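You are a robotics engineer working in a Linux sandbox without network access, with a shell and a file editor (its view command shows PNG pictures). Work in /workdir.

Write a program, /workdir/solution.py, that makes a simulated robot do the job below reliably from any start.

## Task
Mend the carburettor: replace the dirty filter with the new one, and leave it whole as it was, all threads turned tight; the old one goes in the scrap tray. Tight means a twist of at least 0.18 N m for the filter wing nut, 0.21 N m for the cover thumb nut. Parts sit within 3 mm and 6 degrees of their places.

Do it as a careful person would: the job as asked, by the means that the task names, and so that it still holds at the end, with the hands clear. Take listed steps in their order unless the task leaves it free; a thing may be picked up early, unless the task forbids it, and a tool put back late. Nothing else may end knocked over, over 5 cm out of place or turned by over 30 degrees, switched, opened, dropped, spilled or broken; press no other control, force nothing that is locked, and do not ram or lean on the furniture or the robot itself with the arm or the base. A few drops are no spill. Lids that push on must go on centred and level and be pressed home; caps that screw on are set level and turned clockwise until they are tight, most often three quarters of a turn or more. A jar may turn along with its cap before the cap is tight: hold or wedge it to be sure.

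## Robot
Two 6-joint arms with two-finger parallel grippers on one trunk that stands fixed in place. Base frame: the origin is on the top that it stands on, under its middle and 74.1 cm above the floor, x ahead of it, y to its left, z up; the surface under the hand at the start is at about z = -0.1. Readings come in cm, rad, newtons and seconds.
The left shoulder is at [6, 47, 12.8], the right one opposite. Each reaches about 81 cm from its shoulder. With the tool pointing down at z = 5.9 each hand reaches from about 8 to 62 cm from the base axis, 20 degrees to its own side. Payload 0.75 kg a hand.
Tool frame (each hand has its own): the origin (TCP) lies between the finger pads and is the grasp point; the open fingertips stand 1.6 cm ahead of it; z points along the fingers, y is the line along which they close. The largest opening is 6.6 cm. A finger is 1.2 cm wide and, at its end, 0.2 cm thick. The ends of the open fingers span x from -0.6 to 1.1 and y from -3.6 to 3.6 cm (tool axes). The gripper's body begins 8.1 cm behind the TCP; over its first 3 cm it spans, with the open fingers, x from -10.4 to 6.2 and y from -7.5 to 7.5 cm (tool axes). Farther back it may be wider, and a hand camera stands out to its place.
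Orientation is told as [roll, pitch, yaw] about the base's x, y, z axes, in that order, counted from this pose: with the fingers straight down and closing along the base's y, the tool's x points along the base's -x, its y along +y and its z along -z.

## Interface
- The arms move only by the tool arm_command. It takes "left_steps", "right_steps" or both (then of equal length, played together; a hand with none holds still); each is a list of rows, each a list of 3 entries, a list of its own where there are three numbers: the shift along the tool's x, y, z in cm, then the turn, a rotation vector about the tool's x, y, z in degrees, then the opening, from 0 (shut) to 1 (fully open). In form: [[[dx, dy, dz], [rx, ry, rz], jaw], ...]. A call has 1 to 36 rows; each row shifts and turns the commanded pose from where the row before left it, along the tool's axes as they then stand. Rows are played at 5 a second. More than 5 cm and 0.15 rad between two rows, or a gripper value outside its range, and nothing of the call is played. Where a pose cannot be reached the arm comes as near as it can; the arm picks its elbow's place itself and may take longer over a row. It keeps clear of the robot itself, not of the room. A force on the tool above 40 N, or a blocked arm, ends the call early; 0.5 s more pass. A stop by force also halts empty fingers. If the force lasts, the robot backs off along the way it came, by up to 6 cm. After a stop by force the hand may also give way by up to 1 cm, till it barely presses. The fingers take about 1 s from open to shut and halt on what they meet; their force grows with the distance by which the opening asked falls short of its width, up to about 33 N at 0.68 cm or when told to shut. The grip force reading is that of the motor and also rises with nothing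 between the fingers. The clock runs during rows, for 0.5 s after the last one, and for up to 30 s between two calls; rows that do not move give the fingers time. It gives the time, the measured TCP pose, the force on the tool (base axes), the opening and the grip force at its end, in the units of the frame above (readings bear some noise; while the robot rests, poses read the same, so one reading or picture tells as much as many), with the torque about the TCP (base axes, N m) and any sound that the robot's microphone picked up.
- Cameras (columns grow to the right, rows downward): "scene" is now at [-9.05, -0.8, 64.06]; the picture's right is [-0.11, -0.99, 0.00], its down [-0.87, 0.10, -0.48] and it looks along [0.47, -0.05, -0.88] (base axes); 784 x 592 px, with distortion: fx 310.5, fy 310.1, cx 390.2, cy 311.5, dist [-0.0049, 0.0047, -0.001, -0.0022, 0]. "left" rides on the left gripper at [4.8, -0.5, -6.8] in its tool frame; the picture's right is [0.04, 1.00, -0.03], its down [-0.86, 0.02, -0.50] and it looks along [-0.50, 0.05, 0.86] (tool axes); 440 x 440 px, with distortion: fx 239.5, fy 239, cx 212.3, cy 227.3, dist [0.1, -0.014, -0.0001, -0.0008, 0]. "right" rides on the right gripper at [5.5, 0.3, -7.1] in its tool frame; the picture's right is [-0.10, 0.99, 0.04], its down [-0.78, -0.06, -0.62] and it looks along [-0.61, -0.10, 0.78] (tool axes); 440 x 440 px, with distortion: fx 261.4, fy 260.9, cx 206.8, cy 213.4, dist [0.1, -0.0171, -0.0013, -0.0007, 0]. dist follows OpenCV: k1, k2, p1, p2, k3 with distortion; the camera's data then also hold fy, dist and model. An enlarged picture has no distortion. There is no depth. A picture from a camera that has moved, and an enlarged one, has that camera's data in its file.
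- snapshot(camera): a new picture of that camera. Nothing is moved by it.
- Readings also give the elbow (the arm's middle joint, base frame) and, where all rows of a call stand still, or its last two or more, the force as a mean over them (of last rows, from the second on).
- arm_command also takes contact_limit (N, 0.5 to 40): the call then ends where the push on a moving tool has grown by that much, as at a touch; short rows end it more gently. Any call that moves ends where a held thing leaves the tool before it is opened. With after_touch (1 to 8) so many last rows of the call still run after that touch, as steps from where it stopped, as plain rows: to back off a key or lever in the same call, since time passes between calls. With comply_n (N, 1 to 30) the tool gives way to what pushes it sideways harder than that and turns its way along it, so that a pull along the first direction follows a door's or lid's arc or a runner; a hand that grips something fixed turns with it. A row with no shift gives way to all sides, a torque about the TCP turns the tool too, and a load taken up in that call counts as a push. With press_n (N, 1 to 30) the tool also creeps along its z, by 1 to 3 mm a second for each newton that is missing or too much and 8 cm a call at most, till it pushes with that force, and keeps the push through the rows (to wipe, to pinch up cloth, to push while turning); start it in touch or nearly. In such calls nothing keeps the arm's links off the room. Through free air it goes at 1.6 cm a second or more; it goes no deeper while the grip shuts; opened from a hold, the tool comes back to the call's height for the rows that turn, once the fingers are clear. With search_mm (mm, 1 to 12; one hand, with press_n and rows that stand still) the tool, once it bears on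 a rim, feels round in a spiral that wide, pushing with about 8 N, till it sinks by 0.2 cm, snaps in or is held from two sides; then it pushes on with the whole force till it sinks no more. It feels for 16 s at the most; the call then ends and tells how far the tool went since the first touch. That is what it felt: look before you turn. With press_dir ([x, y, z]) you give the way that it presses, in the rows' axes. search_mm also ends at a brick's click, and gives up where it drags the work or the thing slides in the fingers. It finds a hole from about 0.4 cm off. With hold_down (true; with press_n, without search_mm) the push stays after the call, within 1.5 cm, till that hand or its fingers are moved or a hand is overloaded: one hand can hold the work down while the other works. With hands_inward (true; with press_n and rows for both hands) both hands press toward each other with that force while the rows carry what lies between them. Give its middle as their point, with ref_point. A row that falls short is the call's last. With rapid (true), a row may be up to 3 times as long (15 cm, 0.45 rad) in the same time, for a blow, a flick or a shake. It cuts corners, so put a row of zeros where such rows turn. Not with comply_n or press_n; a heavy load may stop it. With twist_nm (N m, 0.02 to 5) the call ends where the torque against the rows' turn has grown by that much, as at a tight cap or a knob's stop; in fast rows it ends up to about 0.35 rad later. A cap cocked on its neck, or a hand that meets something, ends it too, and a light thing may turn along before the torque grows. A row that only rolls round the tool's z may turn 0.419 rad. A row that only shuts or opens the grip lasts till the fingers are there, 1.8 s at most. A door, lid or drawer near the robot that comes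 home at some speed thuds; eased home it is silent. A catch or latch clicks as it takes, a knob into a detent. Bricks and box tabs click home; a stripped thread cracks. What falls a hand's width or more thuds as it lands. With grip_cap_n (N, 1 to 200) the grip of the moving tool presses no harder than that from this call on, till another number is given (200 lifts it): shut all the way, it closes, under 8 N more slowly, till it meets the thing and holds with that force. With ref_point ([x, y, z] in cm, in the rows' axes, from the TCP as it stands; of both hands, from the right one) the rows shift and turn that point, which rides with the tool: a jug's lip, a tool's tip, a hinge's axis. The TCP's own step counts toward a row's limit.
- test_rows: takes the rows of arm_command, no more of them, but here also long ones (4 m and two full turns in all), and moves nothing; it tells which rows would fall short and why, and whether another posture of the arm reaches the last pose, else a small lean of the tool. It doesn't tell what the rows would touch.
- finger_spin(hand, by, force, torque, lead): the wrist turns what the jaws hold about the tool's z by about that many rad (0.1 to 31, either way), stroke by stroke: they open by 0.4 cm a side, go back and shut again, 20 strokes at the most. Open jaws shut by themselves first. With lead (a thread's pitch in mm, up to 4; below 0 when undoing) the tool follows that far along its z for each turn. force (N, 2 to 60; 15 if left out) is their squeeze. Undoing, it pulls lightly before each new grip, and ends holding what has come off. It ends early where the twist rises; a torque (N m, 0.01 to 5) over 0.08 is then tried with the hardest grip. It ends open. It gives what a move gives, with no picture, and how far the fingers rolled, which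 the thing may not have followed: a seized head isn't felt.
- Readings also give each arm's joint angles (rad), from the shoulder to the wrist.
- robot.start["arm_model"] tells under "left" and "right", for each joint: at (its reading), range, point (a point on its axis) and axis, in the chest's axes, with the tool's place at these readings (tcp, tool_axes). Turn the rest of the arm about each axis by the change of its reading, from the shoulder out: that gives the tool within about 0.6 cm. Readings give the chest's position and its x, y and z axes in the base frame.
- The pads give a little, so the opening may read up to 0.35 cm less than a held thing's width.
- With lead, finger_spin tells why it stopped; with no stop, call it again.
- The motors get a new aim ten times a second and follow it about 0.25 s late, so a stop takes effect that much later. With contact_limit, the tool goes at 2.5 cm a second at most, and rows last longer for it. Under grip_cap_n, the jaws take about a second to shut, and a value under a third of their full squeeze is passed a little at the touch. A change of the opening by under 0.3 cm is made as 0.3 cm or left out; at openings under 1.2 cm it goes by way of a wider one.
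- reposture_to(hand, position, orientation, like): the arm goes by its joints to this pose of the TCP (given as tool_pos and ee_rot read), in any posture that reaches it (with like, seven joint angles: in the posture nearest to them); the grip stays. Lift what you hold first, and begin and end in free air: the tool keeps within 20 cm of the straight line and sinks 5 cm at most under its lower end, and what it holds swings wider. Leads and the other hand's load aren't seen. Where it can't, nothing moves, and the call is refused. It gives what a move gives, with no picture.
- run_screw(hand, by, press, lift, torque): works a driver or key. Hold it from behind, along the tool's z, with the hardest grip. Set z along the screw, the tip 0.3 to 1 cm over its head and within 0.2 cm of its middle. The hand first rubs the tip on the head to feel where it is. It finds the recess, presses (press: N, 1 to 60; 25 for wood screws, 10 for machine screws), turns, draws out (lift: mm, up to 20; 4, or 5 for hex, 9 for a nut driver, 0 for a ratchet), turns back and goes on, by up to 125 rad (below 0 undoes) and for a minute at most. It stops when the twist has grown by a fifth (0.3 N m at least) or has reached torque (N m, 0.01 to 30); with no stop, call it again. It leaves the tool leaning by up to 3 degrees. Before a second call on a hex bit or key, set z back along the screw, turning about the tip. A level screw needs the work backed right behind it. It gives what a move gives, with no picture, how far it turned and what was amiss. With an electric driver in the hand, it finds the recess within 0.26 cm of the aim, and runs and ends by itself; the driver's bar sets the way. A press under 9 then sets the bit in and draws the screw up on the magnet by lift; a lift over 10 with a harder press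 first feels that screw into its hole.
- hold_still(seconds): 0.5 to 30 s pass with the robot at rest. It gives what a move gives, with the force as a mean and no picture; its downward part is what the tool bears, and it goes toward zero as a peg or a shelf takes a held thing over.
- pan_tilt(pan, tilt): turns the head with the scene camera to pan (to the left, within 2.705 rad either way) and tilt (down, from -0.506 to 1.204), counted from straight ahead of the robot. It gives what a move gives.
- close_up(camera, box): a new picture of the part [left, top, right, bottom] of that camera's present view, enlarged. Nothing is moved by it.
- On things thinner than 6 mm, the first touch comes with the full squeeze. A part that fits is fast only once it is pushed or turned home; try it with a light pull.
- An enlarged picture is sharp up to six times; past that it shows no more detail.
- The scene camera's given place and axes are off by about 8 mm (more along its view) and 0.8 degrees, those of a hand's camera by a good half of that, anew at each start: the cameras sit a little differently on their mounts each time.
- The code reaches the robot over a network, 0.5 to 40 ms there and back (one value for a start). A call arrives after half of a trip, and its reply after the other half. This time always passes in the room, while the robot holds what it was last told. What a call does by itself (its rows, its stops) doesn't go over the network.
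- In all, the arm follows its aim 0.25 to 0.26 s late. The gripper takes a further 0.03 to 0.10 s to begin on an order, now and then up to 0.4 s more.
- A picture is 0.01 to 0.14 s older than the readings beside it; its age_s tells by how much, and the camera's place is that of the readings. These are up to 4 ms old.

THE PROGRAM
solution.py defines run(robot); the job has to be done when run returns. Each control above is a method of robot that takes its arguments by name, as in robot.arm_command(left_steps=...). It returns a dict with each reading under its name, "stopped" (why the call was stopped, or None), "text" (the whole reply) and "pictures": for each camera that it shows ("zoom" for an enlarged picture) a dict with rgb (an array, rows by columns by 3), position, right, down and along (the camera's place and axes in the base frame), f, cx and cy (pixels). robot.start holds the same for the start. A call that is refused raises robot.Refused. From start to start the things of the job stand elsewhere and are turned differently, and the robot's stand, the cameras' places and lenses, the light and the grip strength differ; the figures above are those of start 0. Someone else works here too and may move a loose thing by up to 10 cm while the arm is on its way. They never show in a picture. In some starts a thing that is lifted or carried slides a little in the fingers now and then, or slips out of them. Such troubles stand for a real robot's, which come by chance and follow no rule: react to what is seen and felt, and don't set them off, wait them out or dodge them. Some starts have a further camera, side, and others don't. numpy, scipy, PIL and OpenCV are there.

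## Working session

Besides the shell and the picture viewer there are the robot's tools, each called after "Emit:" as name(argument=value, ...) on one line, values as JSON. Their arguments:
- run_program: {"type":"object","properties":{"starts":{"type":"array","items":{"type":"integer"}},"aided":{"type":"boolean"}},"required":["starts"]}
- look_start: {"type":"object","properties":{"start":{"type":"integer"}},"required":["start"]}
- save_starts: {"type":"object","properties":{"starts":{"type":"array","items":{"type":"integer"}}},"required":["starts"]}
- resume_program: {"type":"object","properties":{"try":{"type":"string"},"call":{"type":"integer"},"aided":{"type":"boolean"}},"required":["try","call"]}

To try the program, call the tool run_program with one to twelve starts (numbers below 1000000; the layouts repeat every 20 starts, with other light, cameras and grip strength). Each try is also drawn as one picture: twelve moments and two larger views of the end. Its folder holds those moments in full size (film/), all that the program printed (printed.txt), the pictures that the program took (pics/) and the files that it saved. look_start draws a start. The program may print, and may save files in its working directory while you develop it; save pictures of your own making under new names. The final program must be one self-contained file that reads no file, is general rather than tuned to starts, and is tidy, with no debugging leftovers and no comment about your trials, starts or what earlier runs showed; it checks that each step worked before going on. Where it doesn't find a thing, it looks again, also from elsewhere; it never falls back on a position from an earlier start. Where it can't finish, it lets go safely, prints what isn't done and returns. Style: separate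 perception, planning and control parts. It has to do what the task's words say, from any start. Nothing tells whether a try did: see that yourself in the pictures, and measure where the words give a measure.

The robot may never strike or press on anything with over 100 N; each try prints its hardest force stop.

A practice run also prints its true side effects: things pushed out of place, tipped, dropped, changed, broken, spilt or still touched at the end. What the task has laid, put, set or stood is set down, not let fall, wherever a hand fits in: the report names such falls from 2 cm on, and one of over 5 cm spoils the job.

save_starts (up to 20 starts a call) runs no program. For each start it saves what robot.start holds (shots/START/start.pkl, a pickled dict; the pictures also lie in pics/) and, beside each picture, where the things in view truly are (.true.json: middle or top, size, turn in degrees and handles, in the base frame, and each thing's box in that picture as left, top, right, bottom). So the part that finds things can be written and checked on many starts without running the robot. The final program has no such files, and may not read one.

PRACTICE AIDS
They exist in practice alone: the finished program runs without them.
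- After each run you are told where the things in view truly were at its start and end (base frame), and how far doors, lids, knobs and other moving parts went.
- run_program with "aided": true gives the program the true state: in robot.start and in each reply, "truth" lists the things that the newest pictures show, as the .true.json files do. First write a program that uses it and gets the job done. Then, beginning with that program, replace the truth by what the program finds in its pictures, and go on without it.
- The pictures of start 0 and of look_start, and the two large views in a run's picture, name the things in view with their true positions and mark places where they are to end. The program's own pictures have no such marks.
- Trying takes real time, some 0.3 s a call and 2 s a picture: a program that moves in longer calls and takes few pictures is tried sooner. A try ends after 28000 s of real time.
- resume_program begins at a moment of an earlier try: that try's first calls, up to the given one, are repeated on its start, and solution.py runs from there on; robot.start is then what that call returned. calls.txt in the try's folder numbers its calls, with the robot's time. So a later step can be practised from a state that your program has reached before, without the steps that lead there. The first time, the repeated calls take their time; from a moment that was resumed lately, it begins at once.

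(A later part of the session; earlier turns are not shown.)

```bash
cd /workdir && cat src/45_skills.py
```

```text
class Worker:
    """What one arm can do at the bench."""

    REST = (24, 0, 18)   # from the shoulder: clear of the bench and of the mast camera's view
    VIEWS = ((0, -1, 13), (0, -3, 17), (-5, -3, 16), (5, -3, 16), (0, 2, 24))   # in the camera's frame
    TIGHT = 0.36         # N m: the twist that the nuts get, well over the least that is asked

    def __init__(self, arm, world):
        self.arm, self.world = arm, world
        self.reach = Reach(arm.kinematics, world)

    # ---- going and looking

    def travel(self, goal):
        arm = self.arm
        if not arm.aim_known:
            arm.anchor()
        load = apply(arm.hold, BULKS[arm.part][0].corners) if arm.part else ()
        arm.follow(Planner(arm.kinematics, self.world.obstacles(), arm.gap, load).route(arm.tool, goal))

    def rest(self):
        self.travel(hand_pose(self.arm.kinematics.shoulder + self.REST, 0))

    def look(self, part, guess, radius):
        """A picture of the hand's camera in which to seek a thing near the guess."""
        middle = apply(guess, part.shape.middle)
        return self.arm.look(middle, 0.65 * part.shape.size + radius, self.world.blockers(part))

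    def sight(self, part, guess, radius, **options):
        """Where the hand's camera sees a thing near the guess, or None."""
        sighting = locate(self.look(part, guess, radius), part.shape, guess, radius, fineness=FINE, **options)
        return sighting and sighting.place

    def sight_resting(self, part, guess, radius, **options):
        """Where the hand's camera sees a thing that rests near the guess in any way, or None."""
        footing = self.world.under(part.shape.footing(guess))
        sighting = locate_resting(self.look(part, guess, radius), part, footing, radius,
                                  fineness=FINE, heights=self.world.ground_levels(footing), **options)
        return sighting and sighting.place

    def sight_loose(self, part):
        """Bring the place of a thing on the table up to date, and return it."""
        world, guess = self.world, self.world.places[part]
        place = self.sight_resting(part, guess, 2)
        if place is None:
            world.miss(part, guess[:3, 3])
            raise Trouble(f"the {part.name} is not where it was")
        world.places[part] = place
        world.misses.pop(part, None)
        return place

    def sight_fitted(self, part):
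        """Where a part sits on the stud, or None."""
        seat = self.world.seat(part)
        if part.pitch:
            heights = np.arange(-0.3, STUD_HEIGHT - part.seat + 0.2, 0.12)
            return self.sight(part, seat, 0.2, freedom=ON_THREAD, heights=heights, least=0.35)
        return self.sight(part, seat, 0.4, freedom=ON_STUD, heights=np.arange(-0.3, 1.7, 0.15), least=0.35)

    def seek_on_stud(self, part):
        """Look for a part on the stud, from several sides if need be. Returns its place or None."""
        for pick in self.reach.stud_picks(part)[:9:3]:
            self.travel(hover_pose(pick.tool(self.world.seat(part))))
            place = self.sight_fitted(part)
            if place is not None:
                return place
        return None

    def inspect(self, part):
        """The place of a part that should be on the stud."""
        place = self.seek_on_stud(part)
        if place is None:
            self.world.miss(part, self.world.axis)
            raise Trouble(f"the {part.name} is not to be seen on the stud")
        return place

    def is_seated(self, part):
        place = self.inspect(part)
        return norm(place[:3, 3] - self.world.seat(part)[:3, 3]) < 0.35 and norm(place[:2, 2]) < 3 * DEG

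    def lookouts(self, spot):
        """Hand poses from which its camera looks down on a spot of the table."""
        tilts = np.array([-15, 0, 15]) * DEG
        return self.reach.planner().viewpoints(self.arm.mount, spot, [(0, -5, 24), (0, -7, 33)], tilts, 3)

    # ---- calibrating

    def calibrate(self, views):
        """Calibrate the arm on the closed carburettor. Returns where it finds that, and its sightings."""
        arm, place, sightings = self.arm, self.world.carburettor, []
        top, tilts = self.world.axis + 17 * UP, np.arange(-15, 46, 15) * DEG
        for tool in self.reach.planner().viewpoints(arm.mount, top, self.VIEWS, tilts, 2 * views):
            self.travel(tool)
            doubt = 1.5 if len(sightings) > 2 else 4.0
            picture = arm.look(apply(place, 16 * UP), 6 + doubt)
            sighting = locate(picture, CARBURETTOR, place, doubt, ROUGHLY_STANDING, FINE,
                              heights=np.linspace(-0.5, 0.5, 5) * doubt, least=0.55)
            if sighting:
                sightings.append(sighting)
                place, errors = calibrate(arm.kinematics, arm.mount, sightings)
                while max(errors) > 2 and len(sightings) > 1:
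                    del sightings[np.argmax(errors)]
                    place, errors = calibrate(arm.kinematics, arm.mount, sightings)
                if len(sightings) == views:
                    break
        if len(sightings) < 4:
            raise Trouble(f"the {arm.name} hand's camera does not make out the carburettor")
        return place, sightings

    def touch_top(self):
        """Touch the thumb nut with the shut fingers; returns the joints at the touch."""
        arm, top = self.arm, self.world.axis + CARBURETTOR.height * UP
        goal = hand_pose(top, self.reach.stud_picks(THUMB_NUT)[0].yaw) @ pose(-FINGERTIPS)
        above = nudged(goal, 3 * UP)
        self.travel(above)
        arm.shut(FULL_GRIP)
        if not arm.lower(nudged(goal, 0.5 * UP), 2.0):
            raise Trouble("the thumb nut is not to be felt")
        arm.relax()
        touch = arm.joints
        arm.glide(above)
        arm.open()
        return touch

    # ---- taking

    def clasp(self, pick, place, aloft=0.0):
        arm, part, tool = self.arm, pick.part, pick.tool(place, aloft)
        arm.glide(tool)
        arm.settle(tool, *((0.04, 0.08) if part.pitch else (0.12, 0.15)))
        arm.shut(pick.grip.force)
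        if abs(arm.gap - pick.grip.width) > 0.3:
            raise Trouble(f"the fingers missed the {part.name}")
        arm.part, arm.hold = part, inverse(arm.tool) @ place

    def lift(self):
        """Lift the held part clear of where it stands."""
        arm, part, place = self.arm, self.arm.part, self.arm.tool @ self.arm.hold
        site = self.world.site_at(part, place)
        goal = nudged(arm.tool, (site.footing - part.shape.footing(place) + site.lift) * UP)
        for extra in (0, 0.5, 1.0):
            if arm.height < goal[2, 3] - 0.5:
                arm.glide(nudged(goal, extra * UP), 0.4)
        if arm.height < goal[2, 3] - 0.5:
            raise Trouble(f"the {part.name} does not come up")
        self.world.remove(part)

    def take(self, pick):
        """Take a part and lift it. False if it turns out to lie otherwise than the pick was planned for."""
        world, part = self.world, pick.part
        expected = world.place_of(part)
        planned = pick.tool(expected)
        self.travel(hover_pose(planned))
        if part in world.fitted:
            place = self.sight_fitted(part)
            if place is None:
                place = self.inspect(part)
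                self.travel(hover_pose(planned))
        else:
            place = self.sight_loose(part)
            pick = pick.aligned(place)
            change = inverse(planned) @ pick.tool(place)
            if norm(change[:3, 3]) > 0.7 or max(norm(turn_of(change)), norm(place[:, 2] - expected[:, 2])) > 15 * DEG:
                return False
        self.arm.glide(nudged(pick.tool(place), UP))
        self.clasp(pick, place)
        self.lift()
        return True

    def check_hold(self):
        """See whether the held part has slid in the fingers."""
        arm = self.arm
        place = self.sight(arm.part, arm.tool @ arm.hold, 0.8, freedom=IN_HAND, heights=np.arange(-4, 3) * 0.2,
                           turned=False)
        if place is not None:
            arm.hold = inverse(arm.tool) @ place

    # ---- putting

    def carry_to(self, site):
        """Bring the held part over a site. Returns the hand's pose for having it there."""
        arm = self.arm
        self.travel(nudged(site.tool(arm.part, arm.hold), site.lift * UP))
        self.check_hold()
        return site.tool(arm.part, arm.hold)

    def let_go(self):
        self.arm.relax()
        self.arm.open()
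        self.arm.glide(hover_pose(self.arm.tool))

    def set_down(self, site):
        arm, part = self.arm, self.arm.part
        goal = self.carry_to(site)
        if not arm.lower(goal, 1.8) or abs(arm.height - goal[2, 3]) > 1.1:
            raise Trouble(f"the {part.name} does not come to stand")
        self.world.places[part] = nudged(goal @ arm.hold, (arm.tool - goal)[:3, 3] * (1, 1, 0))
        self.let_go()

    def park(self):
        """Set the held part down on a free spot of the table."""
        self.set_down(self.reach.parking(self.arm.part, self.arm.hold))

    def slip_on(self, site, slack):
        """Lower the held part onto the stud until it rests within `slack` of its seat."""
        arm, part = self.arm, self.arm.part
        goal = self.carry_to(site)
        if part.pitch and (norm(arm.hold[:2, 3]) > 0.4 or norm(arm.hold[:2, 2]) > 8 * DEG):
            raise Trouble(f"the {part.name} has slid in the fingers")
        arm.settle(nudged(goal, (site.lift - 0.5) * UP), 0.06, 0.2, apply(arm.hold, part.hole * UP))
        for _ in range(3):
            arm.lower(goal, 0.8, apply(arm.hold, part.hole * UP), STUD_HEIGHT - part.seat - part.hole)
            self.check_hold()
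            if (arm.tool @ arm.hold)[2, 3] < site.footing[2] + slack:
                return
            goal = site.tool(part, arm.hold)
            arm.feel_in()
        raise Trouble(f"the {part.name} does not go down on the stud")

    def fit(self, site):
        self.slip_on(site, 0.35)
        self.world.fitted.append(self.arm.part)
        self.let_go()

    # ---- nuts

    def strokes(self, part, way):
        """Grip the nut on the stud again and again; yields how far it may then be turned (`way` 1 is clockwise)."""
        arm, seat, grip = self.arm, self.world.seat(part), part.turning_grip(way)
        end, start = self.reach.planner(STUD).stroke(part, seat)[::way]
        place = self.inspect(part)
        rise, spin = place[2, 3] - seat[2, 3], bearing(place[:, 0])
        for _ in range(24):
            aloft = max(rise, 0)
            place = nudged(seat, aloft * UP, spin * UP)
            pick = Pick(part, grip, start if grip.yaw is None else start - way * np.pi / 2).aligned(place)
            arm.roll(arm.kinematics.true_joints(pick.tool(place))[5] - arm.joints[5])
            self.clasp(pick, place, aloft)
            before = arm.joints[5]
            yield pick.yaw - end
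            if arm.gap < grip.width - 0.3:
                raise Trouble(f"the fingers slid off the {part.name}")
            turned = arm.joints[5] - before
            rise, spin = rise - part.pitch * turned / (2 * np.pi), spin - turned
            arm.relax()
            arm.open(5.3)
        raise Trouble(f"the {part.name} turns without end")

    def unscrew(self, part):
        for angle in self.strokes(part, -1):
            self.arm.roll(angle, 12 * DEG, twist_nm=0.8)
            if self.arm.tug():
                return self.lift()

    def start_thread(self):
        """Set the held nut on the stud and turn it until the thread holds it."""
        arm, part = self.arm, self.arm.part
        end, start = self.reach.planner(STUD).stroke(part, self.world.seat(part))
        for _ in range(3):
            self.slip_on(replace(self.world.stud_site(part), yaw=start), 1.3)
            self.world.fitted.append(part)
            arm.roll(start - end, 8 * DEG, twist_nm=0.2)
            if not arm.tug():
                return self.let_go()
            self.lift()
        raise Trouble(f"the thread of the {part.name} does not take")

    def tighten(self, part):
        """Run a nut down until it stops, then twist it tight; the twist of the free run counts as friction."""
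        arm, free_run = self.arm, []
        for angle in self.strokes(part, 1):
            end = arm.joints[5] + angle
            if not arm.roll(angle - 20 * DEG, 6 * DEG, twist_nm=0.2):
                free_run.append(abs(arm.twist))
                if len(free_run) == 1 and arm.tug():
                    self.lift()
                    raise Trouble(f"the {part.name} is not on the thread")
                continue
            friction = np.median(free_run) if free_run else 0.15
            if arm.wind_up(self.TIGHT + friction, end) - friction > 0.8 * self.TIGHT:
                return self.let_go()

    # ---- after a trouble

    def back_off(self):
        """Get the hand into free air. It keeps a loose part that it holds."""
        if self.arm.part is None or self.arm.part in self.world.fitted:
            self.let_go()
        else:
            self.lift()
```

```bash
cd /workdir && cat src/50_job.py; cat dev/hooks.py; cat dev/build.sh; cat dev/tight.py; cat dev/ed.py
```

```text
# ======================================================================================
# The job
# ======================================================================================

class Job:
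    TRIES = 12

    def __init__(self, robot):
        arms = [Arm(robot, name) for name in ("left", "right")]
        self.world = World([arm.kinematics.shoulder for arm in arms])
        self.workers = [Worker(arm, self.world) for arm in arms]
        self.scene = SceneCamera(robot)
        self.busy = None     # the worker whose arm is over the bench
        self.upset = False   # whether a trouble has broken off its work
        self.troubles = (Trouble, robot.Refused)

    @property
    def fitter(self):
        """The worker nearest to the carburettor."""
        return self.workers[0]

    def holder(self, part):
        return next((worker for worker in self.workers if worker.arm.part is part), None)

    def engage(self, worker):
        """Clear the bench for a worker, or for the mast camera if it is None."""
        if self.busy not in (None, worker):
            self.busy.rest()
        self.busy = worker
        return worker

    # ---- getting to know the bench

    def survey(self):
        world = self.world
        for worker in self.workers:
            worker.rest()
        for pan in (0, 0.4, -0.4):
            leaflet = locate(self.scene.turn(pan, 1.0), LEAFLET, pose((40, 0, 0)), 35, ROUGHLY_STANDING, FINE)
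            if not leaflet:
                continue
            world.leaflet = leaflet.place
            picture = self.scene.look(20 * heading(2 * pan), 33)
            sighting = locate(picture, CARBURETTOR, pose(BENCH), 35, UPRIGHT, heights=(-2.5, 0, 2),
                              allowed=world.before_leaflet)
            if sighting:
                along = picture.camera[:3, 2]
                world.carburettor = nudged(sighting.place, -along * sighting.place[2, 3] / along[2])
                world.fitted = [DIRTY_FILTER, WING_NUT, COVER, THUMB_NUT]
                return
        raise Trouble("the carburettor is not to be seen")

    def adopt(self, carburettor):
        """Bring all that the mast camera tells into line with a better place of the carburettor."""
        world = self.world
        shift = carburettor[:3, 3] - world.axis
        world.carburettor, world.leaflet = carburettor, nudged(world.leaflet, shift)
        self.scene.shift = self.scene.shift + shift

    def calibrate(self):
        self.workers.sort(key=lambda worker: norm(worker.arm.kinematics.shoulder - self.world.axis))
        fitter, helper = self.workers
        place, sightings = self.engage(fitter).calibrate(9)
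        self.adopt(place)
        self.adopt(calibrate(fitter.arm.kinematics, fitter.arm.mount, sightings, fitter.touch_top())[0])
        place, _ = self.engage(helper).calibrate(6)
        helper.arm.kinematics.shift += self.world.axis - place[:3, 3]

    def views(self, part, near):
        """Pictures in which to seek a thing, the likeliest first, each with the middle and the radius of the search."""
        world, blockers = self.world, self.world.blockers(part)
        radius = 13 if part.pitch else 42
        for middle in world.tiles(near, radius):
            self.engage(None)
            yield self.scene.look(middle, 0.8 * radius, blockers), middle, radius
        for middle, worker in itertools.product(world.tiles(near, 20)[:5], self.workers):
            for tool in worker.lookouts(middle):
                self.engage(worker).travel(tool)
                yield worker.arm.look(middle, 20, blockers), middle, 22

    def confirm(self, part, place):
        """Whether a hand's camera, too, sees a thing at this place."""
        for worker in self.workers:
            for tool in worker.lookouts(part.shape.footing(place))[:1]:
                self.engage(worker).travel(tool)
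                return worker.sight_resting(part, place, 4, least=0.5) is not None
        return False

    def find(self, part):
        world = self.world
        if part in world.places or part in world.fitted or self.holder(part):
            return
        near = world.misses[part][0] if part in world.misses else world.under(BENCH)
        if part in world.misses and part.grips and norm(near - world.axis) < 4:
            if self.engage(self.fitter).seek_on_stud(part) is not None:
                world.fitted.append(part)
                del world.misses[part]
                return
        for picture, middle, radius in self.views(part, near):
            sighting = locate_resting(picture, part, middle, radius, SURE, allowed=partial(world.may_lie, part))
            if sighting and (sighting.score >= SURE or self.confirm(part, sighting.place)):
                world.places[part] = sighting.place
                return
        raise Trouble(f"the {part.name} is not to be seen")

    def review(self, part):
        """See with the mast camera whether a loose thing has been moved, and note where to."""
        world, place = self.world, self.world.places[part]
        picture = self.scene.look(place[:3, 3], 10 + part.shape.size / 2, world.blockers(part))
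        sighting = locate(picture, part.shape, place, 12, least=0.55)
        moved = sighting and norm(part.shape.footing(sighting.place) - part.shape.footing(place)) > 1.5
        if moved:
            world.places[part] = sighting.place
        return moved

    # ---- moving parts

    def plan(self, part, goal, finishers):
        """The next carry on a part's way to the goal, its worker, and whether it is the last one."""
        for margin, stops in itertools.product(MARGINS, range(len(TIPS) + 1)):
            workers = {Reach(worker.arm.kinematics, self.world, margin): worker for worker in self.workers}
            last = [reach for reach, worker in workers.items() if worker in finishers]
            carry = plan_carry(list(workers), last, part, self.world.place_of(part), goal, stops)
            if carry:
                return carry, workers[carry.reach], stops == 0
        raise Trouble(f"the {part.name} is out of reach")

    def fetch(self, part, goal, finishers):
        """Get a part into the hand of one of the finishers. Returns that one, and the goal with the hand's yaw."""
        holder = self.holder(part)
        if holder:
            self.engage(holder)
            site = None if goal.on_stud else holder.reach.put(part, holder.arm.hold, goal)
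            if site:
                return holder, site
            holder.park()
        self.find(part)
        for _ in range(8):
            carry, worker, last = self.plan(part, goal, finishers)
            if self.engage(worker).take(carry.pick):
                if last:
                    return worker, carry.site
                worker.set_down(carry.site)
        raise Trouble(f"the {part.name} cannot be got hold of")

    def take_off(self, part):
        self.find(part)
        if part in self.world.fitted and part.pitch:
            self.engage(self.fitter).unscrew(part)
        elif part in self.world.fitted:
            self.fetch(part, self.world.stud_site(part), [self.fitter])
        if self.holder(part):
            self.engage(self.holder(part)).park()

    def scrap(self, part):
        world = self.world
        self.find(TRAY)
        self.find(part)
        if part in world.places and world.in_tray(part):
            return
        worker, site = self.fetch(part, world.tray_site(), self.workers)
        worker.carry_to(site)
        if self.review(TRAY):
            raise Trouble("the scrap tray has been moved")
        worker.set_down(site)
        worker.sight_loose(part)
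        self.engage(None)
        self.review(TRAY)
        if not world.in_tray(part):
            raise Trouble(f"the {part.name} is not in the tray")

    def put_on(self, part):
        world, fitter = self.world, self.fitter
        self.find(part)
        if part not in world.fitted:
            _, site = self.fetch(part, world.stud_site(part), [fitter])
            if part.pitch:
                fitter.start_thread()
            else:
                fitter.fit(site)
        if part.pitch:
            self.engage(fitter).tighten(part)
        if not self.engage(fitter).is_seated(part):
            self.take_off(part)
            raise Trouble(f"the {part.name} did not go down to its seat")

    def withdraw(self):
        for worker in self.workers:
            if worker.arm.part:
                self.engage(worker).park()
        self.engage(None)

    # ---- the order of the work

    def regroup(self):
        """After a trouble, take the hand clear and see how things stand."""
        if self.busy:
            self.busy.back_off()
        self.engage(None)
        for part in self.world.places:
            self.review(part)
        self.upset = False

    def persist(self, step):
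        """Do a step; after a trouble, go on with it from where things then stand. True if it gets done."""
        for _ in range(self.TRIES):
            try:
                if self.upset:
                    self.regroup()
                step()
                return True
            except self.troubles as trouble:
                print("Trouble:", trouble)
                self.upset = True
                if isinstance(trouble, Dropped):
                    self.world.miss(trouble.part, trouble.position)
        return False

    def steps(self):
        return [("find the carburettor", self.survey), ("calibrate the arms", self.calibrate),
                *((f"find the {part.name}", partial(self.find, part)) for part in (TRAY, NEW_FILTER)),
                *((f"take off the {part.name}", partial(self.take_off, part)) for part in (THUMB_NUT, COVER, WING_NUT)),
                ("put the dirty filter in the scrap tray", partial(self.scrap, DIRTY_FILTER)),
                *((f"fit the {part.name}", partial(self.put_on, part))
                  for part in (NEW_FILTER, WING_NUT, COVER, THUMB_NUT))]


def run(robot):
    job = Job(robot)
    left = [name for name, _ in itertools.dropwhile(lambda named: job.persist(named[1]), job.steps())]
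    if not job.persist(job.withdraw):
        left.append("take the hands clear")
    print("Not done: " + "; ".join(left) if left else "Done.")

# ---- development hooks (never part of the final program)
import pickle, time, traceback
np.set_printoptions(precision=2,suppress=True,linewidth=220)
_LOG=open('log.txt','w'); _S=dict(depth=0,calls=0,zooms=0,clock=0,recs=[],truth={},new={},plays=[],quiet=0,job=None)
import re
_print=print
def print(*a,**k):
    if a[0]!='Trouble:': _print(*a,**k)
def log(*a):
    t=''.join(f" <T {k.replace('filter ','').replace('cover t','t')[:5]} {v[0]} y{v[1]:.0f} t{v[2]}>" for k,v in _S['new'].items()); _S['new'].clear()
    print(f"{_S['calls']:4d} {_S['clock']:4.0f} "+' '*_S['depth']+re.sub(' +',' ',' '.join(map(str,a))+t).replace('[ ','[').replace(' ]',']'),file=_LOG,flush=True)
def _ps(m): 
    return f"{m[:3,3]} yaw {bearing(m[:,0])/DEG:.0f} lean {np.arcsin(np.clip(m[:2,2],-1,1))/DEG}{'' if m[2,2]>0 else ' v'}"
def _s(x):
    if isinstance(x,Part): return x.name
    if isinstance(x,np.ndarray) and x.shape==(4,4): return _ps(x)
    if isinstance(x,Site): return f"Site{x.footing}{f' tip {x.tip/DEG:.0f}' if x.tip else ''} y{x.yaw/DEG:.0f}"
    if isinstance(x,Pick): return f"Pick({x.part.name} w{x.grip.width} y{x.yaw/DEG:.0f} t{x.tilt/DEG:.0f})"
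    if isinstance(x,Worker): return x.arm.name
    if isinstance(x,(float,np.floating)): return f"{x:.2f}"
    if isinstance(x,(tuple,list)): return '('+', '.join(map(_s,x))+')'
    if isinstance(x,dict): return ''
    if callable(x): return getattr(x,'__name__','f')
    return str(x)[:80]
def _arm(a):
    t=a.tool; y,ti=yaw_and_tilt(t); w=_S['job'].world
    rel=apply(t,(0,0,PADS))-(w.axis if w.carburettor is not None else 0)
    return f"| {a.name[0]} {rel} y{y/DEG:.0f} t {ti/DEG:.1f} F {a.force} M {a.twist:.2f} gap {a.gap:.2f}"+(f" foot {(t@a.hold)[:3,3]-w.axis}" if a.part else '')
def _wrap(cls,name,after=True,before=True):
    f=getattr(cls,name,None)
    if f is None: return
    def g(self,*a,**k):
        if cls is Job: _S['job']=self
        if before: log(name,*map(_s,a))
        _S['depth']+=1; c=_S['calls']; q=_S['quiet']; _S['quiet']+=name in ('lower','wind_up')
        try: r=f(self,*a,**k)
        except Exception as e:
            if not getattr(e,'_seen',0):
                log('!!',name,type(e).__name__,e); e._seen=1; _S.setdefault('troubles',[]).append(f"{_S['calls']}:{e}"[:70])
                if not isinstance(e,Trouble): log(traceback.format_exc())
            raise
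        finally: _S['depth']-=1; _S['quiet']=q
        if after and not q: log('=' if before else '.',name,f"({_S['calls']-c})",'' if r is None else _s(r),_arm(self) if cls is Arm else '')
        return r
    g.__name__=name
    setattr(cls,name,g)
for n in 'anchor settle lower roll wind_up tug feel_in shut'.split(): _wrap(Arm,n,before=False)
for n,f in list(vars(Worker).items()):
    if callable(f) and n not in ('__init__','look','lookouts','sight','sight_fitted','sight_resting','sight_loose','seek_on_stud','inspect','strokes','travel','rest','clasp','check_hold','let_go','carry_to','lift'): _wrap(Worker,n,after=False)
for n in ('travel','clasp','check_hold'): _wrap(Worker,n,after=False,before=False)
_read=Arm.read
def _read2(self,r):
    _read(self,r)
    if hasattr(self,'aim'): _S['plays'].append((_S['calls'],self.name,self.aim.copy(),self.joints.copy(),self.force,self.twist,self.gap,self.aim_known,self.tool,dict(_S['truth']),r.get(self.name+'_moment')))
Arm.read=_read2
for n,f in list(vars(Job).items()):
    if callable(f) and n not in ('__init__','views','engage','holder','persist','find','plan','review','regroup'): _wrap(Job,n,after=False)
_names={id(v):k for k,v in list(globals().items()) if isinstance(v,Shape)}; _names.update({id(v.shape):k for k,v in list(globals().items()) if isinstance(v,Part)})
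def _rec(picture,shape,guess,r,note):
    nm=_names.get(id(shape),'?'); arm=getattr(picture,'arm',None); w=_S['job'].world
    _S['recs'].append(dict(zoom=picture.zoom,call=_S['calls'],shape=nm,guess=guess,place=r and r.place,score=r and r.score,camera=picture.camera,joints=picture.joints,arm=arm,axis=None if w.carburettor is None else w.axis.copy(),note=note))
    pickle.dump(_S['recs'],open('recs.pkl','wb'))
    extra=''
    if r and arm and arm['held']==nm: extra=' HOLD '+_ps(inverse(arm['tool'])@r.place)
    log(note,f'#{picture.zoom}',nm,'none' if not r else f"{r.score:.2f} d {r.place[:3,3]-guess[:3,3]} {_ps(r.place)}"+extra)
_locate=locate
def locate(picture,shape,guess,*a,**k):
    t=time.process_time(); r=_locate(picture,shape,guess,*a,**k); _rec(picture,shape,guess,r,f'locate[{time.process_time()-t:.1f}s]'); return r
_calibrate=calibrate
def calibrate(k,m,s,touch=None):
    p,e=_calibrate(k,m,s,touch); log('calib',k.offsets/DEG,(inverse(m)@k.camera_error@m)[:3,3],p[:3,3],np.array(e)); return p,e
def _look(cls):
    f=cls.look
    def g(self,*a,**k):
        p=f(self,*a,**k); p.zoom=_S['calls']
        if cls is Arm: p.arm=dict(name=self.name,mount=self.mount,tool=self.tool,gap=self.gap,held=self.part and _names[id(self.part.shape)],shoulder=self.kinematics.shoulder)
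        return p
    cls.look=g
_look(Arm); _look(SceneCamera)
class _Robot:
    def __init__(s,r): s.r=r; s.start=r.start; s.Refused=r.Refused; s.peak=0
    def __getattr__(s,n):
        def g(**k):
            _S['calls']+=1
            r=getattr(s.r,n)(**k); _S['clock']=r.get('clock',_S['clock'])
            if r.get('stopped'): log('STOP',r['stopped'][:150])
            for l in r.get('text','').splitlines():
                if 'sound' in l.lower() or 'heard' in l.lower() or 'microphone' in l.lower(): log('SOUND',l[:200])
            for h in ('left','right'):
                if h+'_ft_force' in r:
                    F=norm(r[h+'_ft_force']); s.peak=max(s.peak,F)
                    if F>25: log('FORCE',h,r[h+'_ft_force'])
            for t in r.get('truth') or []:
                if 'centre' in t:
                    v=(t['centre'],t.get('yaw'),t.get('tilt'))
                    if _S['truth'].get(t['name'])!=v: _S['truth'][t['name']]=v; _S['new'][t['name']]=v
            return r
        return g
_run=run
def run(robot):
    R=_Robot(robot); t=time.process_time()
    try: _run(R)
    except Exception as e: _print('CRASH',repr(e)[:200],[f'{f.name}:{f.line}'[:90] for f in traceback.extract_tb(e.__traceback__) if f.name!='g'][-2:])
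    finally: pickle.dump(_S['plays'],open('plays.pkl','wb')); _print('peak',round(R.peak),'cpu',round(time.process_time()-t),_S.get('troubles',''))
import io, base64, zlib
_named={id(v):k for k,v in list(globals().items()) if isinstance(v,(Part,Solid,Shape,type)) and not k.startswith('_')}
class _P(pickle.Pickler):
    def persistent_id(s,o):
        if isinstance(o,_Robot): return '@robot'
        if isinstance(o,type) and o.__name__=='Refused': return '@refused'
        return _named.get(id(o))
_S['snaps']={}
def _snapping(name):
    f=getattr(Arm,name)
    def g(self,*a,**k):
        try: return f(self,*a,**k)
        finally:
            b=io.BytesIO(); _P(b).dump(_S['job']); _S['snaps'][_S['calls']]=zlib.compress(b.getvalue())
    setattr(Arm,name,g)
_snapping('play'); _snapping('anchor')
_run2=run
def run(robot):
    try: _run2(robot)
    finally: pickle.dump(_S['snaps'],open('snaps.pkl','wb'))
def _restore(R,text):
    class U(pickle.Unpickler):
        def persistent_load(s,k): return R if k=='@robot' else R.Refused if k=='@refused' else globals()[k]
    job=_S['job']=U(io.BytesIO(zlib.decompress(base64.b64decode(text)))).load(); return job
Reach.margin=0.7
#!/bin/sh
cd /workdir && cat src/*.py dev/hooks.py $1 > solution.py && python -m py_compile solution.py
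exec(open('/workdir/dev/off.py').read())
import re
for run in sorted(glob.glob('/workdir/runs/'+sys.argv[1])):
    P=pickle.load(open(run+'/plays.pkl','rb')); part=None
    for l in open(run+'/log.txt'):
        m=re.search(r'tighten (\w+)',l)
        if m: part=m[1]; fr=[]
        m=re.search(r'roll \(\d+\) False.* M (\S+) gap (\S+) foot',l)
        if m and part: fr.append(float(m[1]))
        m=re.search(r'^ *(\d+).*wind_up \((\d+)\) (\S+)',l)
        if m:
            b,n=int(m[1]),int(m[2]); S=[p for p in P if b-n<=p[0]<=b+2]; key={'wing':'filter wing nut','thumb':'cover thumb nut'}[part]
            y=[p[9].get(key,(0,np.nan))[1] for p in S]; y=wrap((y[0]-np.array(y))*DEG)/DEG
            k=np.unique(np.r_[np.linspace(0,len(S)-3,5).astype(int),len(S)-1])
            print(run[-3:],part[:4],f'fr {np.median(fr):.2f}',' '.join(f'{(S[i][3][5]-S[0][3][5])/DEG:.0f}/{y[i]:.0f}:{S[i][5]:.2f}' for i in k),'F',S[-3][4],'gap',S[0][6],S[-3][6])
# tiny editing helper: sub(file, old, new); block(file, start, end, new)
def _p(f):
    import glob; return glob.glob(f'/workdir/src/{f}*.py')[0] if f[0].isdigit() else f
def sub(f,old,new):
    p=_p(f); s=open(p).read(); assert s.count(old)==1,(s.count(old),old); open(p,'w').write(s.replace(old,new))
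def block(f,start,end,new):
    p=_p(f); s=open(p).read(); assert s.count(start)==1,(s.count(start),start); a=s.index(start); b=s.index(end,a+len(start)) if end else len(s)
    open(p,'w').write(s[:a]+new+s[b:])
```

```bash
cd /workdir && cat src/20_perception.py; ls runs | tail -20
```

```text
# ======================================================================================
# Perception: shapes fitted to pictures
# ======================================================================================

HUES = {"red": (0, 24), "yellow": (42, 17), "blue": (215, 28)}
CHANCE, LIKELY, SURE = 0.23, 0.4, 0.62   # scores of a sighting
COARSE, FINE = 24, 40                    # steps of a search along the size of the sought thing

# How far a fit may shift and turn a thing along the base's axes.
STANDING = (2.0, 2.0, 0.1, 0.2 * DEG, 0.2 * DEG, 20 * DEG)
UPRIGHT = (2.0, 2.0, 3.0, 0.2 * DEG, 0.2 * DEG, 20 * DEG)
RESTING = (2.0, 2.0, 0.15, 1.5 * DEG, 1.5 * DEG, 20 * DEG)
ROUGHLY_STANDING = (2.0, 2.0, 1.0, 4 * DEG, 4 * DEG, 20 * DEG)
ON_THREAD = (0.2, 0.2, 1.0, 0.2 * DEG, 0.2 * DEG, 20 * DEG)
ON_STUD = (0.3, 0.3, 1.0, 3 * DEG, 3 * DEG, 20 * DEG)
IN_HAND = (0.5, 0.5, 0.2, 2 * DEG, 2 * DEG, 20 * DEG)


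def given_pose(data):
    """The pose that the robot gives for a picture's camera."""
    axes = np.array([data["right"], data["down"], data["along"]]).T
    return pose(data["position"], Rotation.from_matrix(axes).as_rotvec())


class Picture:
    """An undistorted picture with its camera's pose and what stands in front of the lens."""

    def __init__(self, data, camera, blockers=(), joints=None):
        self.rgb = data["rgb"].astype(np.float32)
        self.focal, self.centre = data["f"], np.array([data["cx"], data["cy"]])
        self.given, self.camera, self.eye = given_pose(data), camera, camera[:3, 3]
        self.blockers, self.joints = blockers, joints
        self.maps = {}

    def project(self, points, camera=None):
        camera = self.camera if camera is None else camera
        local = (points - camera[:3, 3]) @ camera[:3, :3]
        return local[..., :2] / np.maximum(local[..., 2:], 0.1) * self.focal + self.centre

    def pixels_per_cm(self, point):
        return self.focal / max((point - self.eye) @ self.camera[:3, 2], 1.0)

    def shows(self, points):
        pixels = self.project(points)
        shown = np.all((pixels > 2) & (pixels < np.array(self.rgb.shape[1::-1]) - 3), axis=1)
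        for shape, place in self.blockers:
            shown &= ~shape.hides(apply(inverse(place), self.eye), apply(inverse(place), points))
        return shown

    def edge_map(self, blur):
        """Twice the edges' angle at each pixel as a complex number; its size nears 1 at a clear edge."""
        blur = 1.3 ** round(np.log(max(blur, 0.7)) / np.log(1.3))
        if blur not in self.maps:
            dy, dx = np.gradient(cv2.GaussianBlur(self.rgb, (0, 0), blur) * blur, axis=(0, 1))
            doubled = np.sum((dx + 1j * dy) ** 2, axis=2)
            self.maps[blur] = np.pad(doubled / (np.abs(doubled) + 40), 1).astype(np.complex64)
        return self.maps[blur]

    def colour_map(self, colour):
        if colour not in self.maps:
            smooth = cv2.GaussianBlur(self.rgb, (0, 0), 1.0)
            hue, saturation, value = cv2.split(cv2.cvtColor(smooth, cv2.COLOR_RGB2HSV))
            if colour == "dark":
                found = value < 0.6 * np.percentile(value, 85)
            else:
                middle, spread = HUES[colour]
                found = (np.abs(wrap(hue - middle, 360)) < spread) & (saturation > 0.38) & (value > 25)
            self.maps[colour] = np.pad(found, 1)
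        return self.maps[colour]

    def sample(self, padded_map, points):
        pixels = np.clip(self.project(points) + 1.5, 0, np.array(padded_map.shape[::-1]) - 1).astype(np.int32)
        return padded_map[pixels[..., 1], pixels[..., 0]]

    def outline(self, shape, place, count, whole=False):
        """The shape's edge points that show here, their normals in the picture, and their share of all."""
        points, spans, _ = shape.outline(apply(inverse(place), self.eye), count)
        shown = self.shows(apply(place, points)) | whole
        points, spans = points[shown], spans[shown]
        along = self.project(apply(place, points + 0.01 * spans)) - self.project(apply(place, points))
        return points, along[:, ::-1] * (1, -1) / (norm(along)[:, None] + 1e-12), shown.mean()


@dataclass
class Sighting:
    """Where a shape was seen, how well it fits, and the edge points that say so."""
    place: np.ndarray
    score: float
    picture: Picture
    points: np.ndarray
    normals: np.ndarray
    pixels: np.ndarray

    def misfit(self, place, camera=None):
        return np.sum((self.picture.project(apply(place, self.points), camera) - self.pixels) * self.normals, axis=1)


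def likeness(picture, shape, place, shifts, blur_cm, count, whole):
    """How well the shape's edges and colours match the picture at each shift from the place, up to 1.

    With `whole` no allowance is made for what is hidden.
    """
    points, normals, share = picture.outline(shape, place, count, whole)
    if share < 0.25 or len(points) < 8:
        return np.zeros(len(shifts))
    edges = picture.edge_map(blur_cm * picture.pixels_per_cm(apply(place, shape.middle)))
    expected = (normals[:, 0] - 1j * normals[:, 1]) ** 2
    score = (picture.sample(edges, apply(place, points) + shifts[:, None]) @ expected).real / len(points)
    for colour, patch in shape.patches(apply(inverse(place), picture.eye)).items():
        patch = apply(place, patch)
        patch = patch[picture.shows(patch) | whole]
        if len(patch) >= 3:
            coloured = picture.sample(picture.colour_map(colour), patch + shifts[:, None]).mean(axis=1)
            score *= np.minimum(0.3 + coloured, 1)
    return score * min(0.5 + share, 1)


def match_edges(picture, shape, place, reach):
    """Pair the shape's edge points with the picture's best edge within `reach` pixels across them."""
    points, normals, _ = picture.outline(shape, place, 260)
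    pixels = picture.project(apply(place, points))
    if len(points) == 0:
        return points, normals, pixels
    across = np.arange(-reach - 2, reach + 2.1, 0.5)
    along = np.arange(-2, 3)[:, None, None] * normals[:, ::-1] * (1, -1)
    grid = ((pixels + along)[:, :, None] + across[:, None] * normals[:, None]).astype(np.float32)
    profiles = np.mean([cv2.remap(picture.rgb, g, None, cv2.INTER_LINEAR, borderMode=cv2.BORDER_REPLICATE)
                        for g in grid], axis=0)
    slopes = norm(profiles[:, 4:] - profiles[:, :-4])
    before, here, after, across = slopes[:, :-2], slopes[:, 1:-1], slopes[:, 2:], across[3:-3]
    merit = (here >= before) & (here > after)
    best = np.arange(len(points)), (merit * here / (here + 25) * np.exp(-(across / reach) ** 2)).argmax(axis=1)
    clear = merit[best] & (here[best] > 5)
    fraction = (after - before)[best] / (4 * (2 * here - before - after)[best] + 1e-6)
    pixels = pixels + (across[best[1]] + fraction)[:, None] * normals
    return points[clear], normals[clear], pixels[clear]


def refine(picture, shape, guess, freedom, slack, whole):
    """Fit the shape's pose to the edges near the guess; `freedom` is how far each coordinate may go."""
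    pivot = pose(shape.middle)
    scale = picture.pixels_per_cm(apply(guess, shape.middle))

    def placed(x):
        return nudged(guess @ pivot, *np.split(x * freedom, 2)) @ inverse(pivot)

    x = np.zeros(6)
    for reach in np.maximum(slack * scale * np.array([1.0, 0.7, 0.45, 0.25, 0.15]), 2.5):
        sighting = Sighting(guess, 0.0, picture, *match_edges(picture, shape, placed(x), reach))
        if len(sighting.points) < 15:
            return sighting
        slope = jacobian(lambda v: sighting.misfit(placed(v)), x)
        for _ in range(5):
            misfit = sighting.misfit(placed(x))
            weighted = slope.T / (1 + (misfit / (0.25 * reach)) ** 2) / reach ** 2
            x = x - np.linalg.solve(weighted @ slope + np.eye(6), weighted @ misfit + x)
    score = likeness(picture, shape, placed(x), np.zeros((1, 3)), shape.size / 140, 200, whole)[0]
    return replace(sighting, place=placed(x), score=score)


def spins(shape, place, step):
    """The place turned about the vertical in all the ways that look different."""
    upright = abs(place[2, 2]) > 0.99
    period, pivot = (shape.period, place[:3, 3]) if upright else (2 * np.pi, shape.footing(place))
    count = int(np.ceil(period * shape.size / 3 / step)) or 1
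    return [pose(pivot, period * i / count * UP) @ pose(-pivot) @ place for i in range(count)]


def locate(picture, shape, guess, radius, freedom=STANDING, fineness=COARSE, heights=(0.0,), turned=True, allowed=None,
           least=LIKELY):
    """The best sighting of the shape within `radius` of the guess, or None.

    `allowed` may tell for an array of foot positions which of them are possible.
    A search that is wider than the thing takes it only where it shows well.
    """
    step, wide = shape.size / fineness, radius > shape.size
    tiles = int(np.ceil(radius / (0.15 * norm(guess[:3, 3] - picture.eye))))
    tile = radius / tiles
    ticks = np.arange(-np.ceil(tile / step), np.ceil(tile / step) + 1) * step
    shifts = np.array(list(itertools.product(ticks, ticks, heights)))
    candidates = []
    for x, y in itertools.product(np.arange(1 - tiles, tiles, 2) * tile, repeat=2):
        centre = nudged(guess, (x, y, 0))
        usable = shifts[norm(shifts[:, :2] + (x, y)) <= radius + step]
        if allowed:
            usable = usable[allowed(centre[:3, 3] + usable)]
        if wide:
            usable = usable[picture.shows(apply(centre, shape.middle) + usable)]
        for place in (spins(shape, centre, step) if turned else [centre]) if len(usable) else ():
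            scores = likeness(picture, shape, place, usable, 0.5 * step, 90, wide)
            scores *= 1 - 0.1 * norm(usable[:, :2] + (x, y)) / (radius + step)
            candidates.append((scores.max(), nudged(place, usable[scores.argmax()])))
    candidates.sort(key=lambda candidate: -candidate[0])
    sightings = [refine(picture, shape, place, np.array(freedom), 1.5 * step, wide)
                 for score, place in candidates[:5] if score > max(0.1, 0.75 * candidates[0][0])]
    return max((s for s in sightings if s.score > least), key=lambda s: s.score, default=None)


def locate_resting(picture, part, footing, radius, enough=1.0, **options):
    """The best sighting of a part near the footing, whether it stands or has tumbled over; or None.

    The search ends at the first way of resting that scores `enough`.
    """
    def evidence(sighting):
        *_, length = part.shape.outline(apply(inverse(sighting.place), picture.eye), 200)
        return (sighting.score - CHANCE) * length

    sightings = []
    for rest in part.rests(footing):
        sightings += filter(None, [locate(picture, part.shape, rest, radius, RESTING, **options)])
        if any(sighting.score >= enough for sighting in sightings):
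            break
    return max(sightings, key=evidence, default=None)


class Camera:
    """Takes enlarged pictures of chosen spots."""

    def __init__(self, robot, name, data):
        self.robot, self.name = robot, name
        self.focal, self.centre = data["f"], np.array([data["cx"], data["cy"]])
        self.size = np.array(data["rgb"].shape[1::-1])

    def close_up(self, camera, point, radius):
        local = apply(inverse(camera), point)
        depth = max(local[2], 1.0)
        half = np.clip(self.focal * radius * norm(local) / depth ** 2 / self.size[1], 1 / 12, 1 / 2) * self.size
        middle = np.clip(local[:2] / depth * self.focal + self.centre, half, self.size - half)
        box = [int(round(v)) for v in (*(middle - half), *(middle + half))]
        return self.robot.close_up(camera=self.name, box=box)["pictures"]["zoom"]


class SceneCamera(Camera):
    """The camera on the mast; `shift` brings what it sees into line with the arms."""

    def __init__(self, robot):
        super().__init__(robot, "scene", robot.start["pictures"]["scene"])
        self.given, self.shift = given_pose(robot.start["pictures"]["scene"]), np.zeros(3)

    def turn(self, pan, tilt):
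        """Turn the head and take a picture of all that it sees."""
        self.robot.pan_tilt(pan=pan, tilt=tilt)
        return self.look(np.zeros(3), np.inf)

    def look(self, point, radius, blockers=()):
        data = self.close_up(pose(self.shift) @ self.given, point, radius)
        self.given = given_pose(data)
        return Picture(data, pose(self.shift) @ self.given, blockers)


def calibrate(kinematics, mount, sightings, touch=None):
    """Fit an arm's joint offsets and its camera's seat to sightings of the closed carburettor.

    `touch` are the joints at which the fingertips touched its top.
    Returns the carburettor's place and each sighting's median misfit in pixels.
    """
    spread = np.r_[np.array([1, 1, 4, 4, 3]) * DEG, [0.4] * 3, [0.6 * DEG] * 3, [3.0] * 3]
    first = sightings[0].place[:3, 3]
    yaws = [bearing(sighting.place[:, 0]) for sighting in sightings]

    def adopt(x):
        offsets, seat, lean, moved = np.split(x * spread, [5, 8, 11])
        kinematics.offsets = np.r_[0, offsets]
        kinematics.camera_error = mount @ pose(seat, lean) @ inverse(mount)
        foot = first + moved
        return foot, [s.misfit(pose(foot, yaw * UP), kinematics.true_camera(s.picture.joints, s.picture.given))
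                      for s, yaw in zip(sightings, yaws)]

    def residuals(x, softness):
        foot, misfits = adopt(x)
        misfit = np.concatenate(misfits)
        gap = 0 if touch is None else apply(kinematics.true_pose(touch), FINGERTIPS)[2] - foot[2] - CARBURETTOR.height
        return np.r_[0.5 * misfit / (1 + (misfit / softness) ** 2) ** 0.4, x, gap / 0.002]

    x = np.zeros(len(spread))
    for softness in (50.0, 1.0):
        x = least_squares(residuals, x, args=(softness,), max_nfev=20).x
    foot, misfits = adopt(x)
    return pose(foot, yaws[-1] * UP), [np.median(np.abs(misfit)) for misfit in misfits]
037_start140
038_start140
039_start140
040_start140
041_start154
041_start170
042_start146
042_start147
042_start151
042_start153
042_start155
042_start156
042_start157
042_start158
042_start159
042_start160
042_start168
042_start172
043_start155
044_start170
```

```bash
cd /workdir && python dev/tight.py '04[12]_*' | cut -c1-200; cat dev/resume.py; cat dev/lg.sh; cat dev/plays.py; cat dev/off.py
```

```text
154 wing fr 0.09 0/0:-0.05 1/0:0.35 3/1:0.33 4/1:0.37 9/4:0.46 8/4:-0.06 F [-4.   4.3  1.7] gap 1.39 1.41
154 thum fr 0.11 0/0:-0.36 0/0:0.42 2/2:0.39 4/3:0.45 6/5:0.52 6/5:-0.05 F [-1.5  1.8  0.7] gap 2.86 2.86
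170 wing fr 0.11 0/0:-0.13 1/0:0.33 3/1:0.38 4/3:0.43 8/5:0.48 8/5:0.01 F [-0.4 -0.5  0.5] gap 1.39 1.41
170 thum fr 0.12 0/0:-0.31 0/0:0.37 4/3:0.46 6/4:0.46 10/7:0.54 10/7:-0.11 F [-2.5  4.2  0.2] gap 2.86 2.86
146 wing fr 0.13 0/0:-0.17 2/0:0.40 7/1:0.40 10/1:0.44 15/3:0.51 14/3:0.02 F [-0.5 -3.   2. ] gap 1.41 1.48
146 thum fr 0.13 0/0:-0.36 0/0:0.38 2/1:0.41 4/3:0.39 8/6:0.54 7/6:-0.09 F [ 0.4 -1.5  0.8] gap 2.87 2.87
147 wing fr 0.11 0/0:-0.11 0/0:0.31 2/0:0.33 4/1:0.32 8/5:0.53 7/5:-0.07 F [-0.7 -0.8  1.4] gap 1.39 1.39
147 thum fr 0.14 0/0:-0.34 0/1:0.39 2/2:0.41 4/3:0.47 7/6:0.56 7/6:-0.12 F [-1.  -0.1  0.9] gap 2.86 2.86
151 wing fr 0.12 0/0:-0.03 0/0:0.33 3/0:0.46 4/1:0.41 7/2:0.50 6/2:-0.01 F [-2.3 -0.7  2.2] gap 1.39 1.41
151 thum fr 0.10 0/0:-0.38 -0/-1:0.36 2/1:0.46 1/1:-0.12 F [-1.4  0.4  0.4] gap 2.86 2.86
153 wing fr 0.12 0/0:-0.11 0/0:0.41 2/0:0.41 4/1:0.49 4/1:-0.05 F [ 1.1 -1.8  1.5] gap 1.41 1.41
153 thum fr 0.11 0/0:-0.42 0/0:0.36 2/1:0.48 2/1:0.04 F [-0.9  1.1 -0.9] gap 2.85 2.85
155 wing fr 0.09 0/0:-0.13 13/13:0.18 29/29:0.13 43/43:0.13 59/59:0.11 59/58:-0.09 F [-1.4  0.9 -0.5] gap 1.39 1.39
155 wing fr 0.09 0/0:-0.09 13/13:0.12 30/29:0.11 43/43:0.13 60/59:0.09 60/59:-0.01 F [ 1.7 -2.8  0.2] gap 1.39 1.39
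155 thum fr 0.08 0/0:-0.33 1/1:0.36 2/2:0.45 2/2:-0.06 F [-2.6  2.8  0.5] gap 2.86 2.86
156 wing fr 0.10 0/0:-0.12 0/1:0.38 3/1:0.43 4/3:0.47 4/3:-0.04 F [ 0.6 -0.9  0.6] gap 1.39 1.39
156 thum fr 0.12 0/0:-0.36 0/0:0.37 2/1:0.40 4/3:0.45 5/4:0.51 5/4:-0.06 F [ 1.6 -5.8  1.4] gap 2.87 2.87
157 wing fr 0.10 0/0:-0.13 1/0:0.33 3/1:0.46 2/1:-0.03 F [ 1.8 -4.5  2. ] gap 1.38 1.38
157 thum fr 0.10 0/0:-0.37 0/0:0.39 2/2:0.43 4/3:0.46 4/3:-0.01 F [-0.8 -0.6 -0.1] gap 2.85 2.85
158 wing fr 0.10 0/0:-0.18 1/0:0.30 3/1:0.36 5/3:0.41 7/4:0.49 7/4:0.04 F [ 0.8 -1.9  1.2] gap 1.39 1.39
158 thum fr 0.11 0/0:-0.33 0/0:0.32 2/2:0.39 4/3:0.46 8/6:0.52 7/6:-0.07 F [ 0.1 -2.2  1.9] gap 2.86 2.86
159 wing fr 0.10 0/0:-0.13 1/1:0.31 3/1:0.35 5/3:0.40 7/5:0.46 6/5:-0.03 F [-2.3  2.4  0. ] gap 1.38 1.4
159 thum fr 0.12 0/0:-0.29 1/0:0.37 2/2:0.36 5/3:0.42 8/6:0.54 8/6:-0.04 F [-2.8  1.2 -0.6] gap 2.85 2.85
160 wing fr 0.13 0/0:-0.12 1/0:0.34 2/0:0.33 4/1:0.47 8/4:0.52 8/4:0.03 F [-2.6  3.5 -0.2] gap 1.39 1.41
160 thum fr 0.12 0/0:-0.35 1/0:0.38 2/2:0.40 4/3:0.46 6/5:0.52 6/5:-0.09 F [-3.8  5.  -2.2] gap 2.86 2.86
168 wing fr 0.12 0/0:-0.19 1/0:0.31 5/1:0.34 9/3:0.45 12/5:0.50 12/5:0.05 F [-3.7 -9.2 -5. ] gap 1.37 1.4
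168 thum fr 0.10 0/0:-0.34 0/0:0.37 2/2:0.40 4/3:0.46 4/3:-0.09 F [2.9 3.5 2.5] gap 2.84 2.84
172 wing fr 0.13 0/0:-0.13 1/0:0.35 2/1:0.47 4/2:0.52 4/2:-0.09 F [-0.9  3.1 -0.1] gap 1.39 1.39
172 thum fr 0.10 0/0:-0.36 0/0:0.37 2/2:0.44 4/3:0.49 4/3:-0.09 F [-1.2  0.4 -0.6] gap 2.86 2.86
# resume.py RUN CALL tail.py : tail defines go(job)
import sys,pickle,base64,glob,os
S=pickle.load(open(glob.glob(f'/workdir/runs/{sys.argv[1]}/snaps.pkl')[0],'rb')); c=int(sys.argv[2]); k=max(n for n in S if n<=c)
open('/tmp/tail.py','w').write(open(sys.argv[3]).read()+f"\ndef _run(R):\n    _S['calls']={c}\n    go(_restore(R,{base64.b64encode(S[k])!r}))\n")
os.system('sh /workdir/dev/build.sh /tmp/tail.py'); print('state of call',k)
#!/bin/sh
# lg.sh RUN from to [width] [exclude-regex]
awk -v a=$2 -v b=$3 '$1>=a && $1<=b' /workdir/runs/$1/log.txt | grep -v -E "${5:-NOTHING}" | sed 's/  */ /g' | cut -c1-${4:-190}
exec(open('/workdir/dev/off.py').read())
P=pickle.load(open(glob.glob(f'/workdir/runs/{sys.argv[1]}/plays.pkl')[0],'rb'))
a,b=map(int,sys.argv[2:4]); last=None
np.set_printoptions(precision=1)
for c,n,aim,q,F,M,gap,known,tool,T,mom in P:
    if a<=c<=b and last: print(c,'daim',(aim-last[0])*1e3,'dq',(q-last[1])*1e3,'lead',(aim-q-Arm.sag(q))*1e3,'F',F,'p',np.round(apply(tool,(0,0,PADS)),2).tolist(),gap)
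    last=aim,q
# offline helpers: library + picture loading + overlays
import glob,os,sys,json,pickle,time
for _f in sorted(glob.glob('/workdir/src/*.py')): exec(compile(open(_f).read(),_f,'exec'))
np.set_printoptions(precision=2,suppress=True,linewidth=200)
sys.path.insert(0,'/workdir/dev'); from mont import mont
def load(path):
    d=json.load(open(path+'.json')); d['rgb']=cv2.imread(path+'.png')[...,::-1].copy(); return d
def overlay(pic,items,text='',up=1):
    im=cv2.resize((255*(pic.rgb[...,::-1]/255)**.8).astype(np.uint8),None,fx=up,fy=up)
    for shape,place,*c in items:
        P,N,_=pic.outline(shape,place,260)
        for u in pic.project(apply(place,P)): cv2.circle(im,tuple((((u+.5)*up-.5)*16).astype(int)),14,c[0] if c else (0,255,0),-1,cv2.LINE_AA,4)
    cv2.putText(im,text,(4,im.shape[0]-8),0,.55*im.shape[1]/440,(0,255,255),2); return im

def recs(run):
    run=glob.glob(f'/workdir/runs/{run}')[0]
    R=pickle.load(open(run+'/recs.pkl','rb'))
    calls=[int(l.split()[0]) for l in open(run+'/calls.txt') if 'close_up' in l]
    files=sorted(glob.glob(run+'/pics/*_zoom.png'),key=lambda f:int(os.path.basename(f).split('_')[0]))
    fmap=dict(zip(calls[::-1],files[::-1]))
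    for r in R:
        r['file']=fmap.get(r['zoom']); r['run']=run
        g=globals().get(r['shape']); r['S']=getattr(g,'shape',g)
    return R
def picture(r):
    d=load(r['file'][:-4]); a=r['arm']
    return Picture(d,r['camera'],[(fingers_shape(a['gap']),a['tool'])] if a else [],r['joints'])
def plot(series,out='/tmp/m.png',W=1500,H=170,x=None):
    im=np.full((H*len(series),W,3),255,np.uint8)
    for k,(name,ys) in enumerate(series):
        ys=np.atleast_2d(ys); lo,hi=np.nanpercentile(ys,.5),np.nanpercentile(ys,99.5); lo,hi=lo-.1*(hi-lo),hi+.1*(hi-lo)
        xs=np.arange(ys.shape[1]) if x is None else np.array(x); X=lambda v:int(60+(v-xs.min())/(np.ptp(xs))*(W-70)); Y=lambda v:int(k*H+H-(np.clip(v,lo,hi)-lo)/(hi-lo)*H)
        cv2.line(im,(0,k*H),(W,k*H),(0,0,0)); cv2.line(im,(60,Y(0)),(W,Y(0)),(180,180,180))
        for t in np.linspace(xs.min(),xs.max(),13): cv2.putText(im,f'{t:.0f}',(X(t),k*H+H-3),0,.35,(0,0,0))
        for y,c in zip(ys,[(255,0,0),(0,0,255),(0,160,0)]):
            for a,b in zip(xs,y):
                if np.isfinite(b): cv2.circle(im,(X(a),Y(b)),2,c,-1)
        cv2.putText(im,name,(2,k*H+H//2),0,.45,(0,0,0)); cv2.putText(im,f'{hi:.2f}',(2,k*H+14),0,.45,(0,0,0)); cv2.putText(im,f'{lo:.2f}',(2,k*H+H-4),0,.45,(0,0,0))
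    cv2.imwrite(out,im)
def torques(K,q,F,M):
    T=K.nominal_pose(q); J=jacobian(lambda v:np.r_[K.nominal_pose(v)[:3,3]/100,turn_of(K.nominal_pose(v)@inverse(T))],q)
    return -J.T@np.r_[F,M]
```

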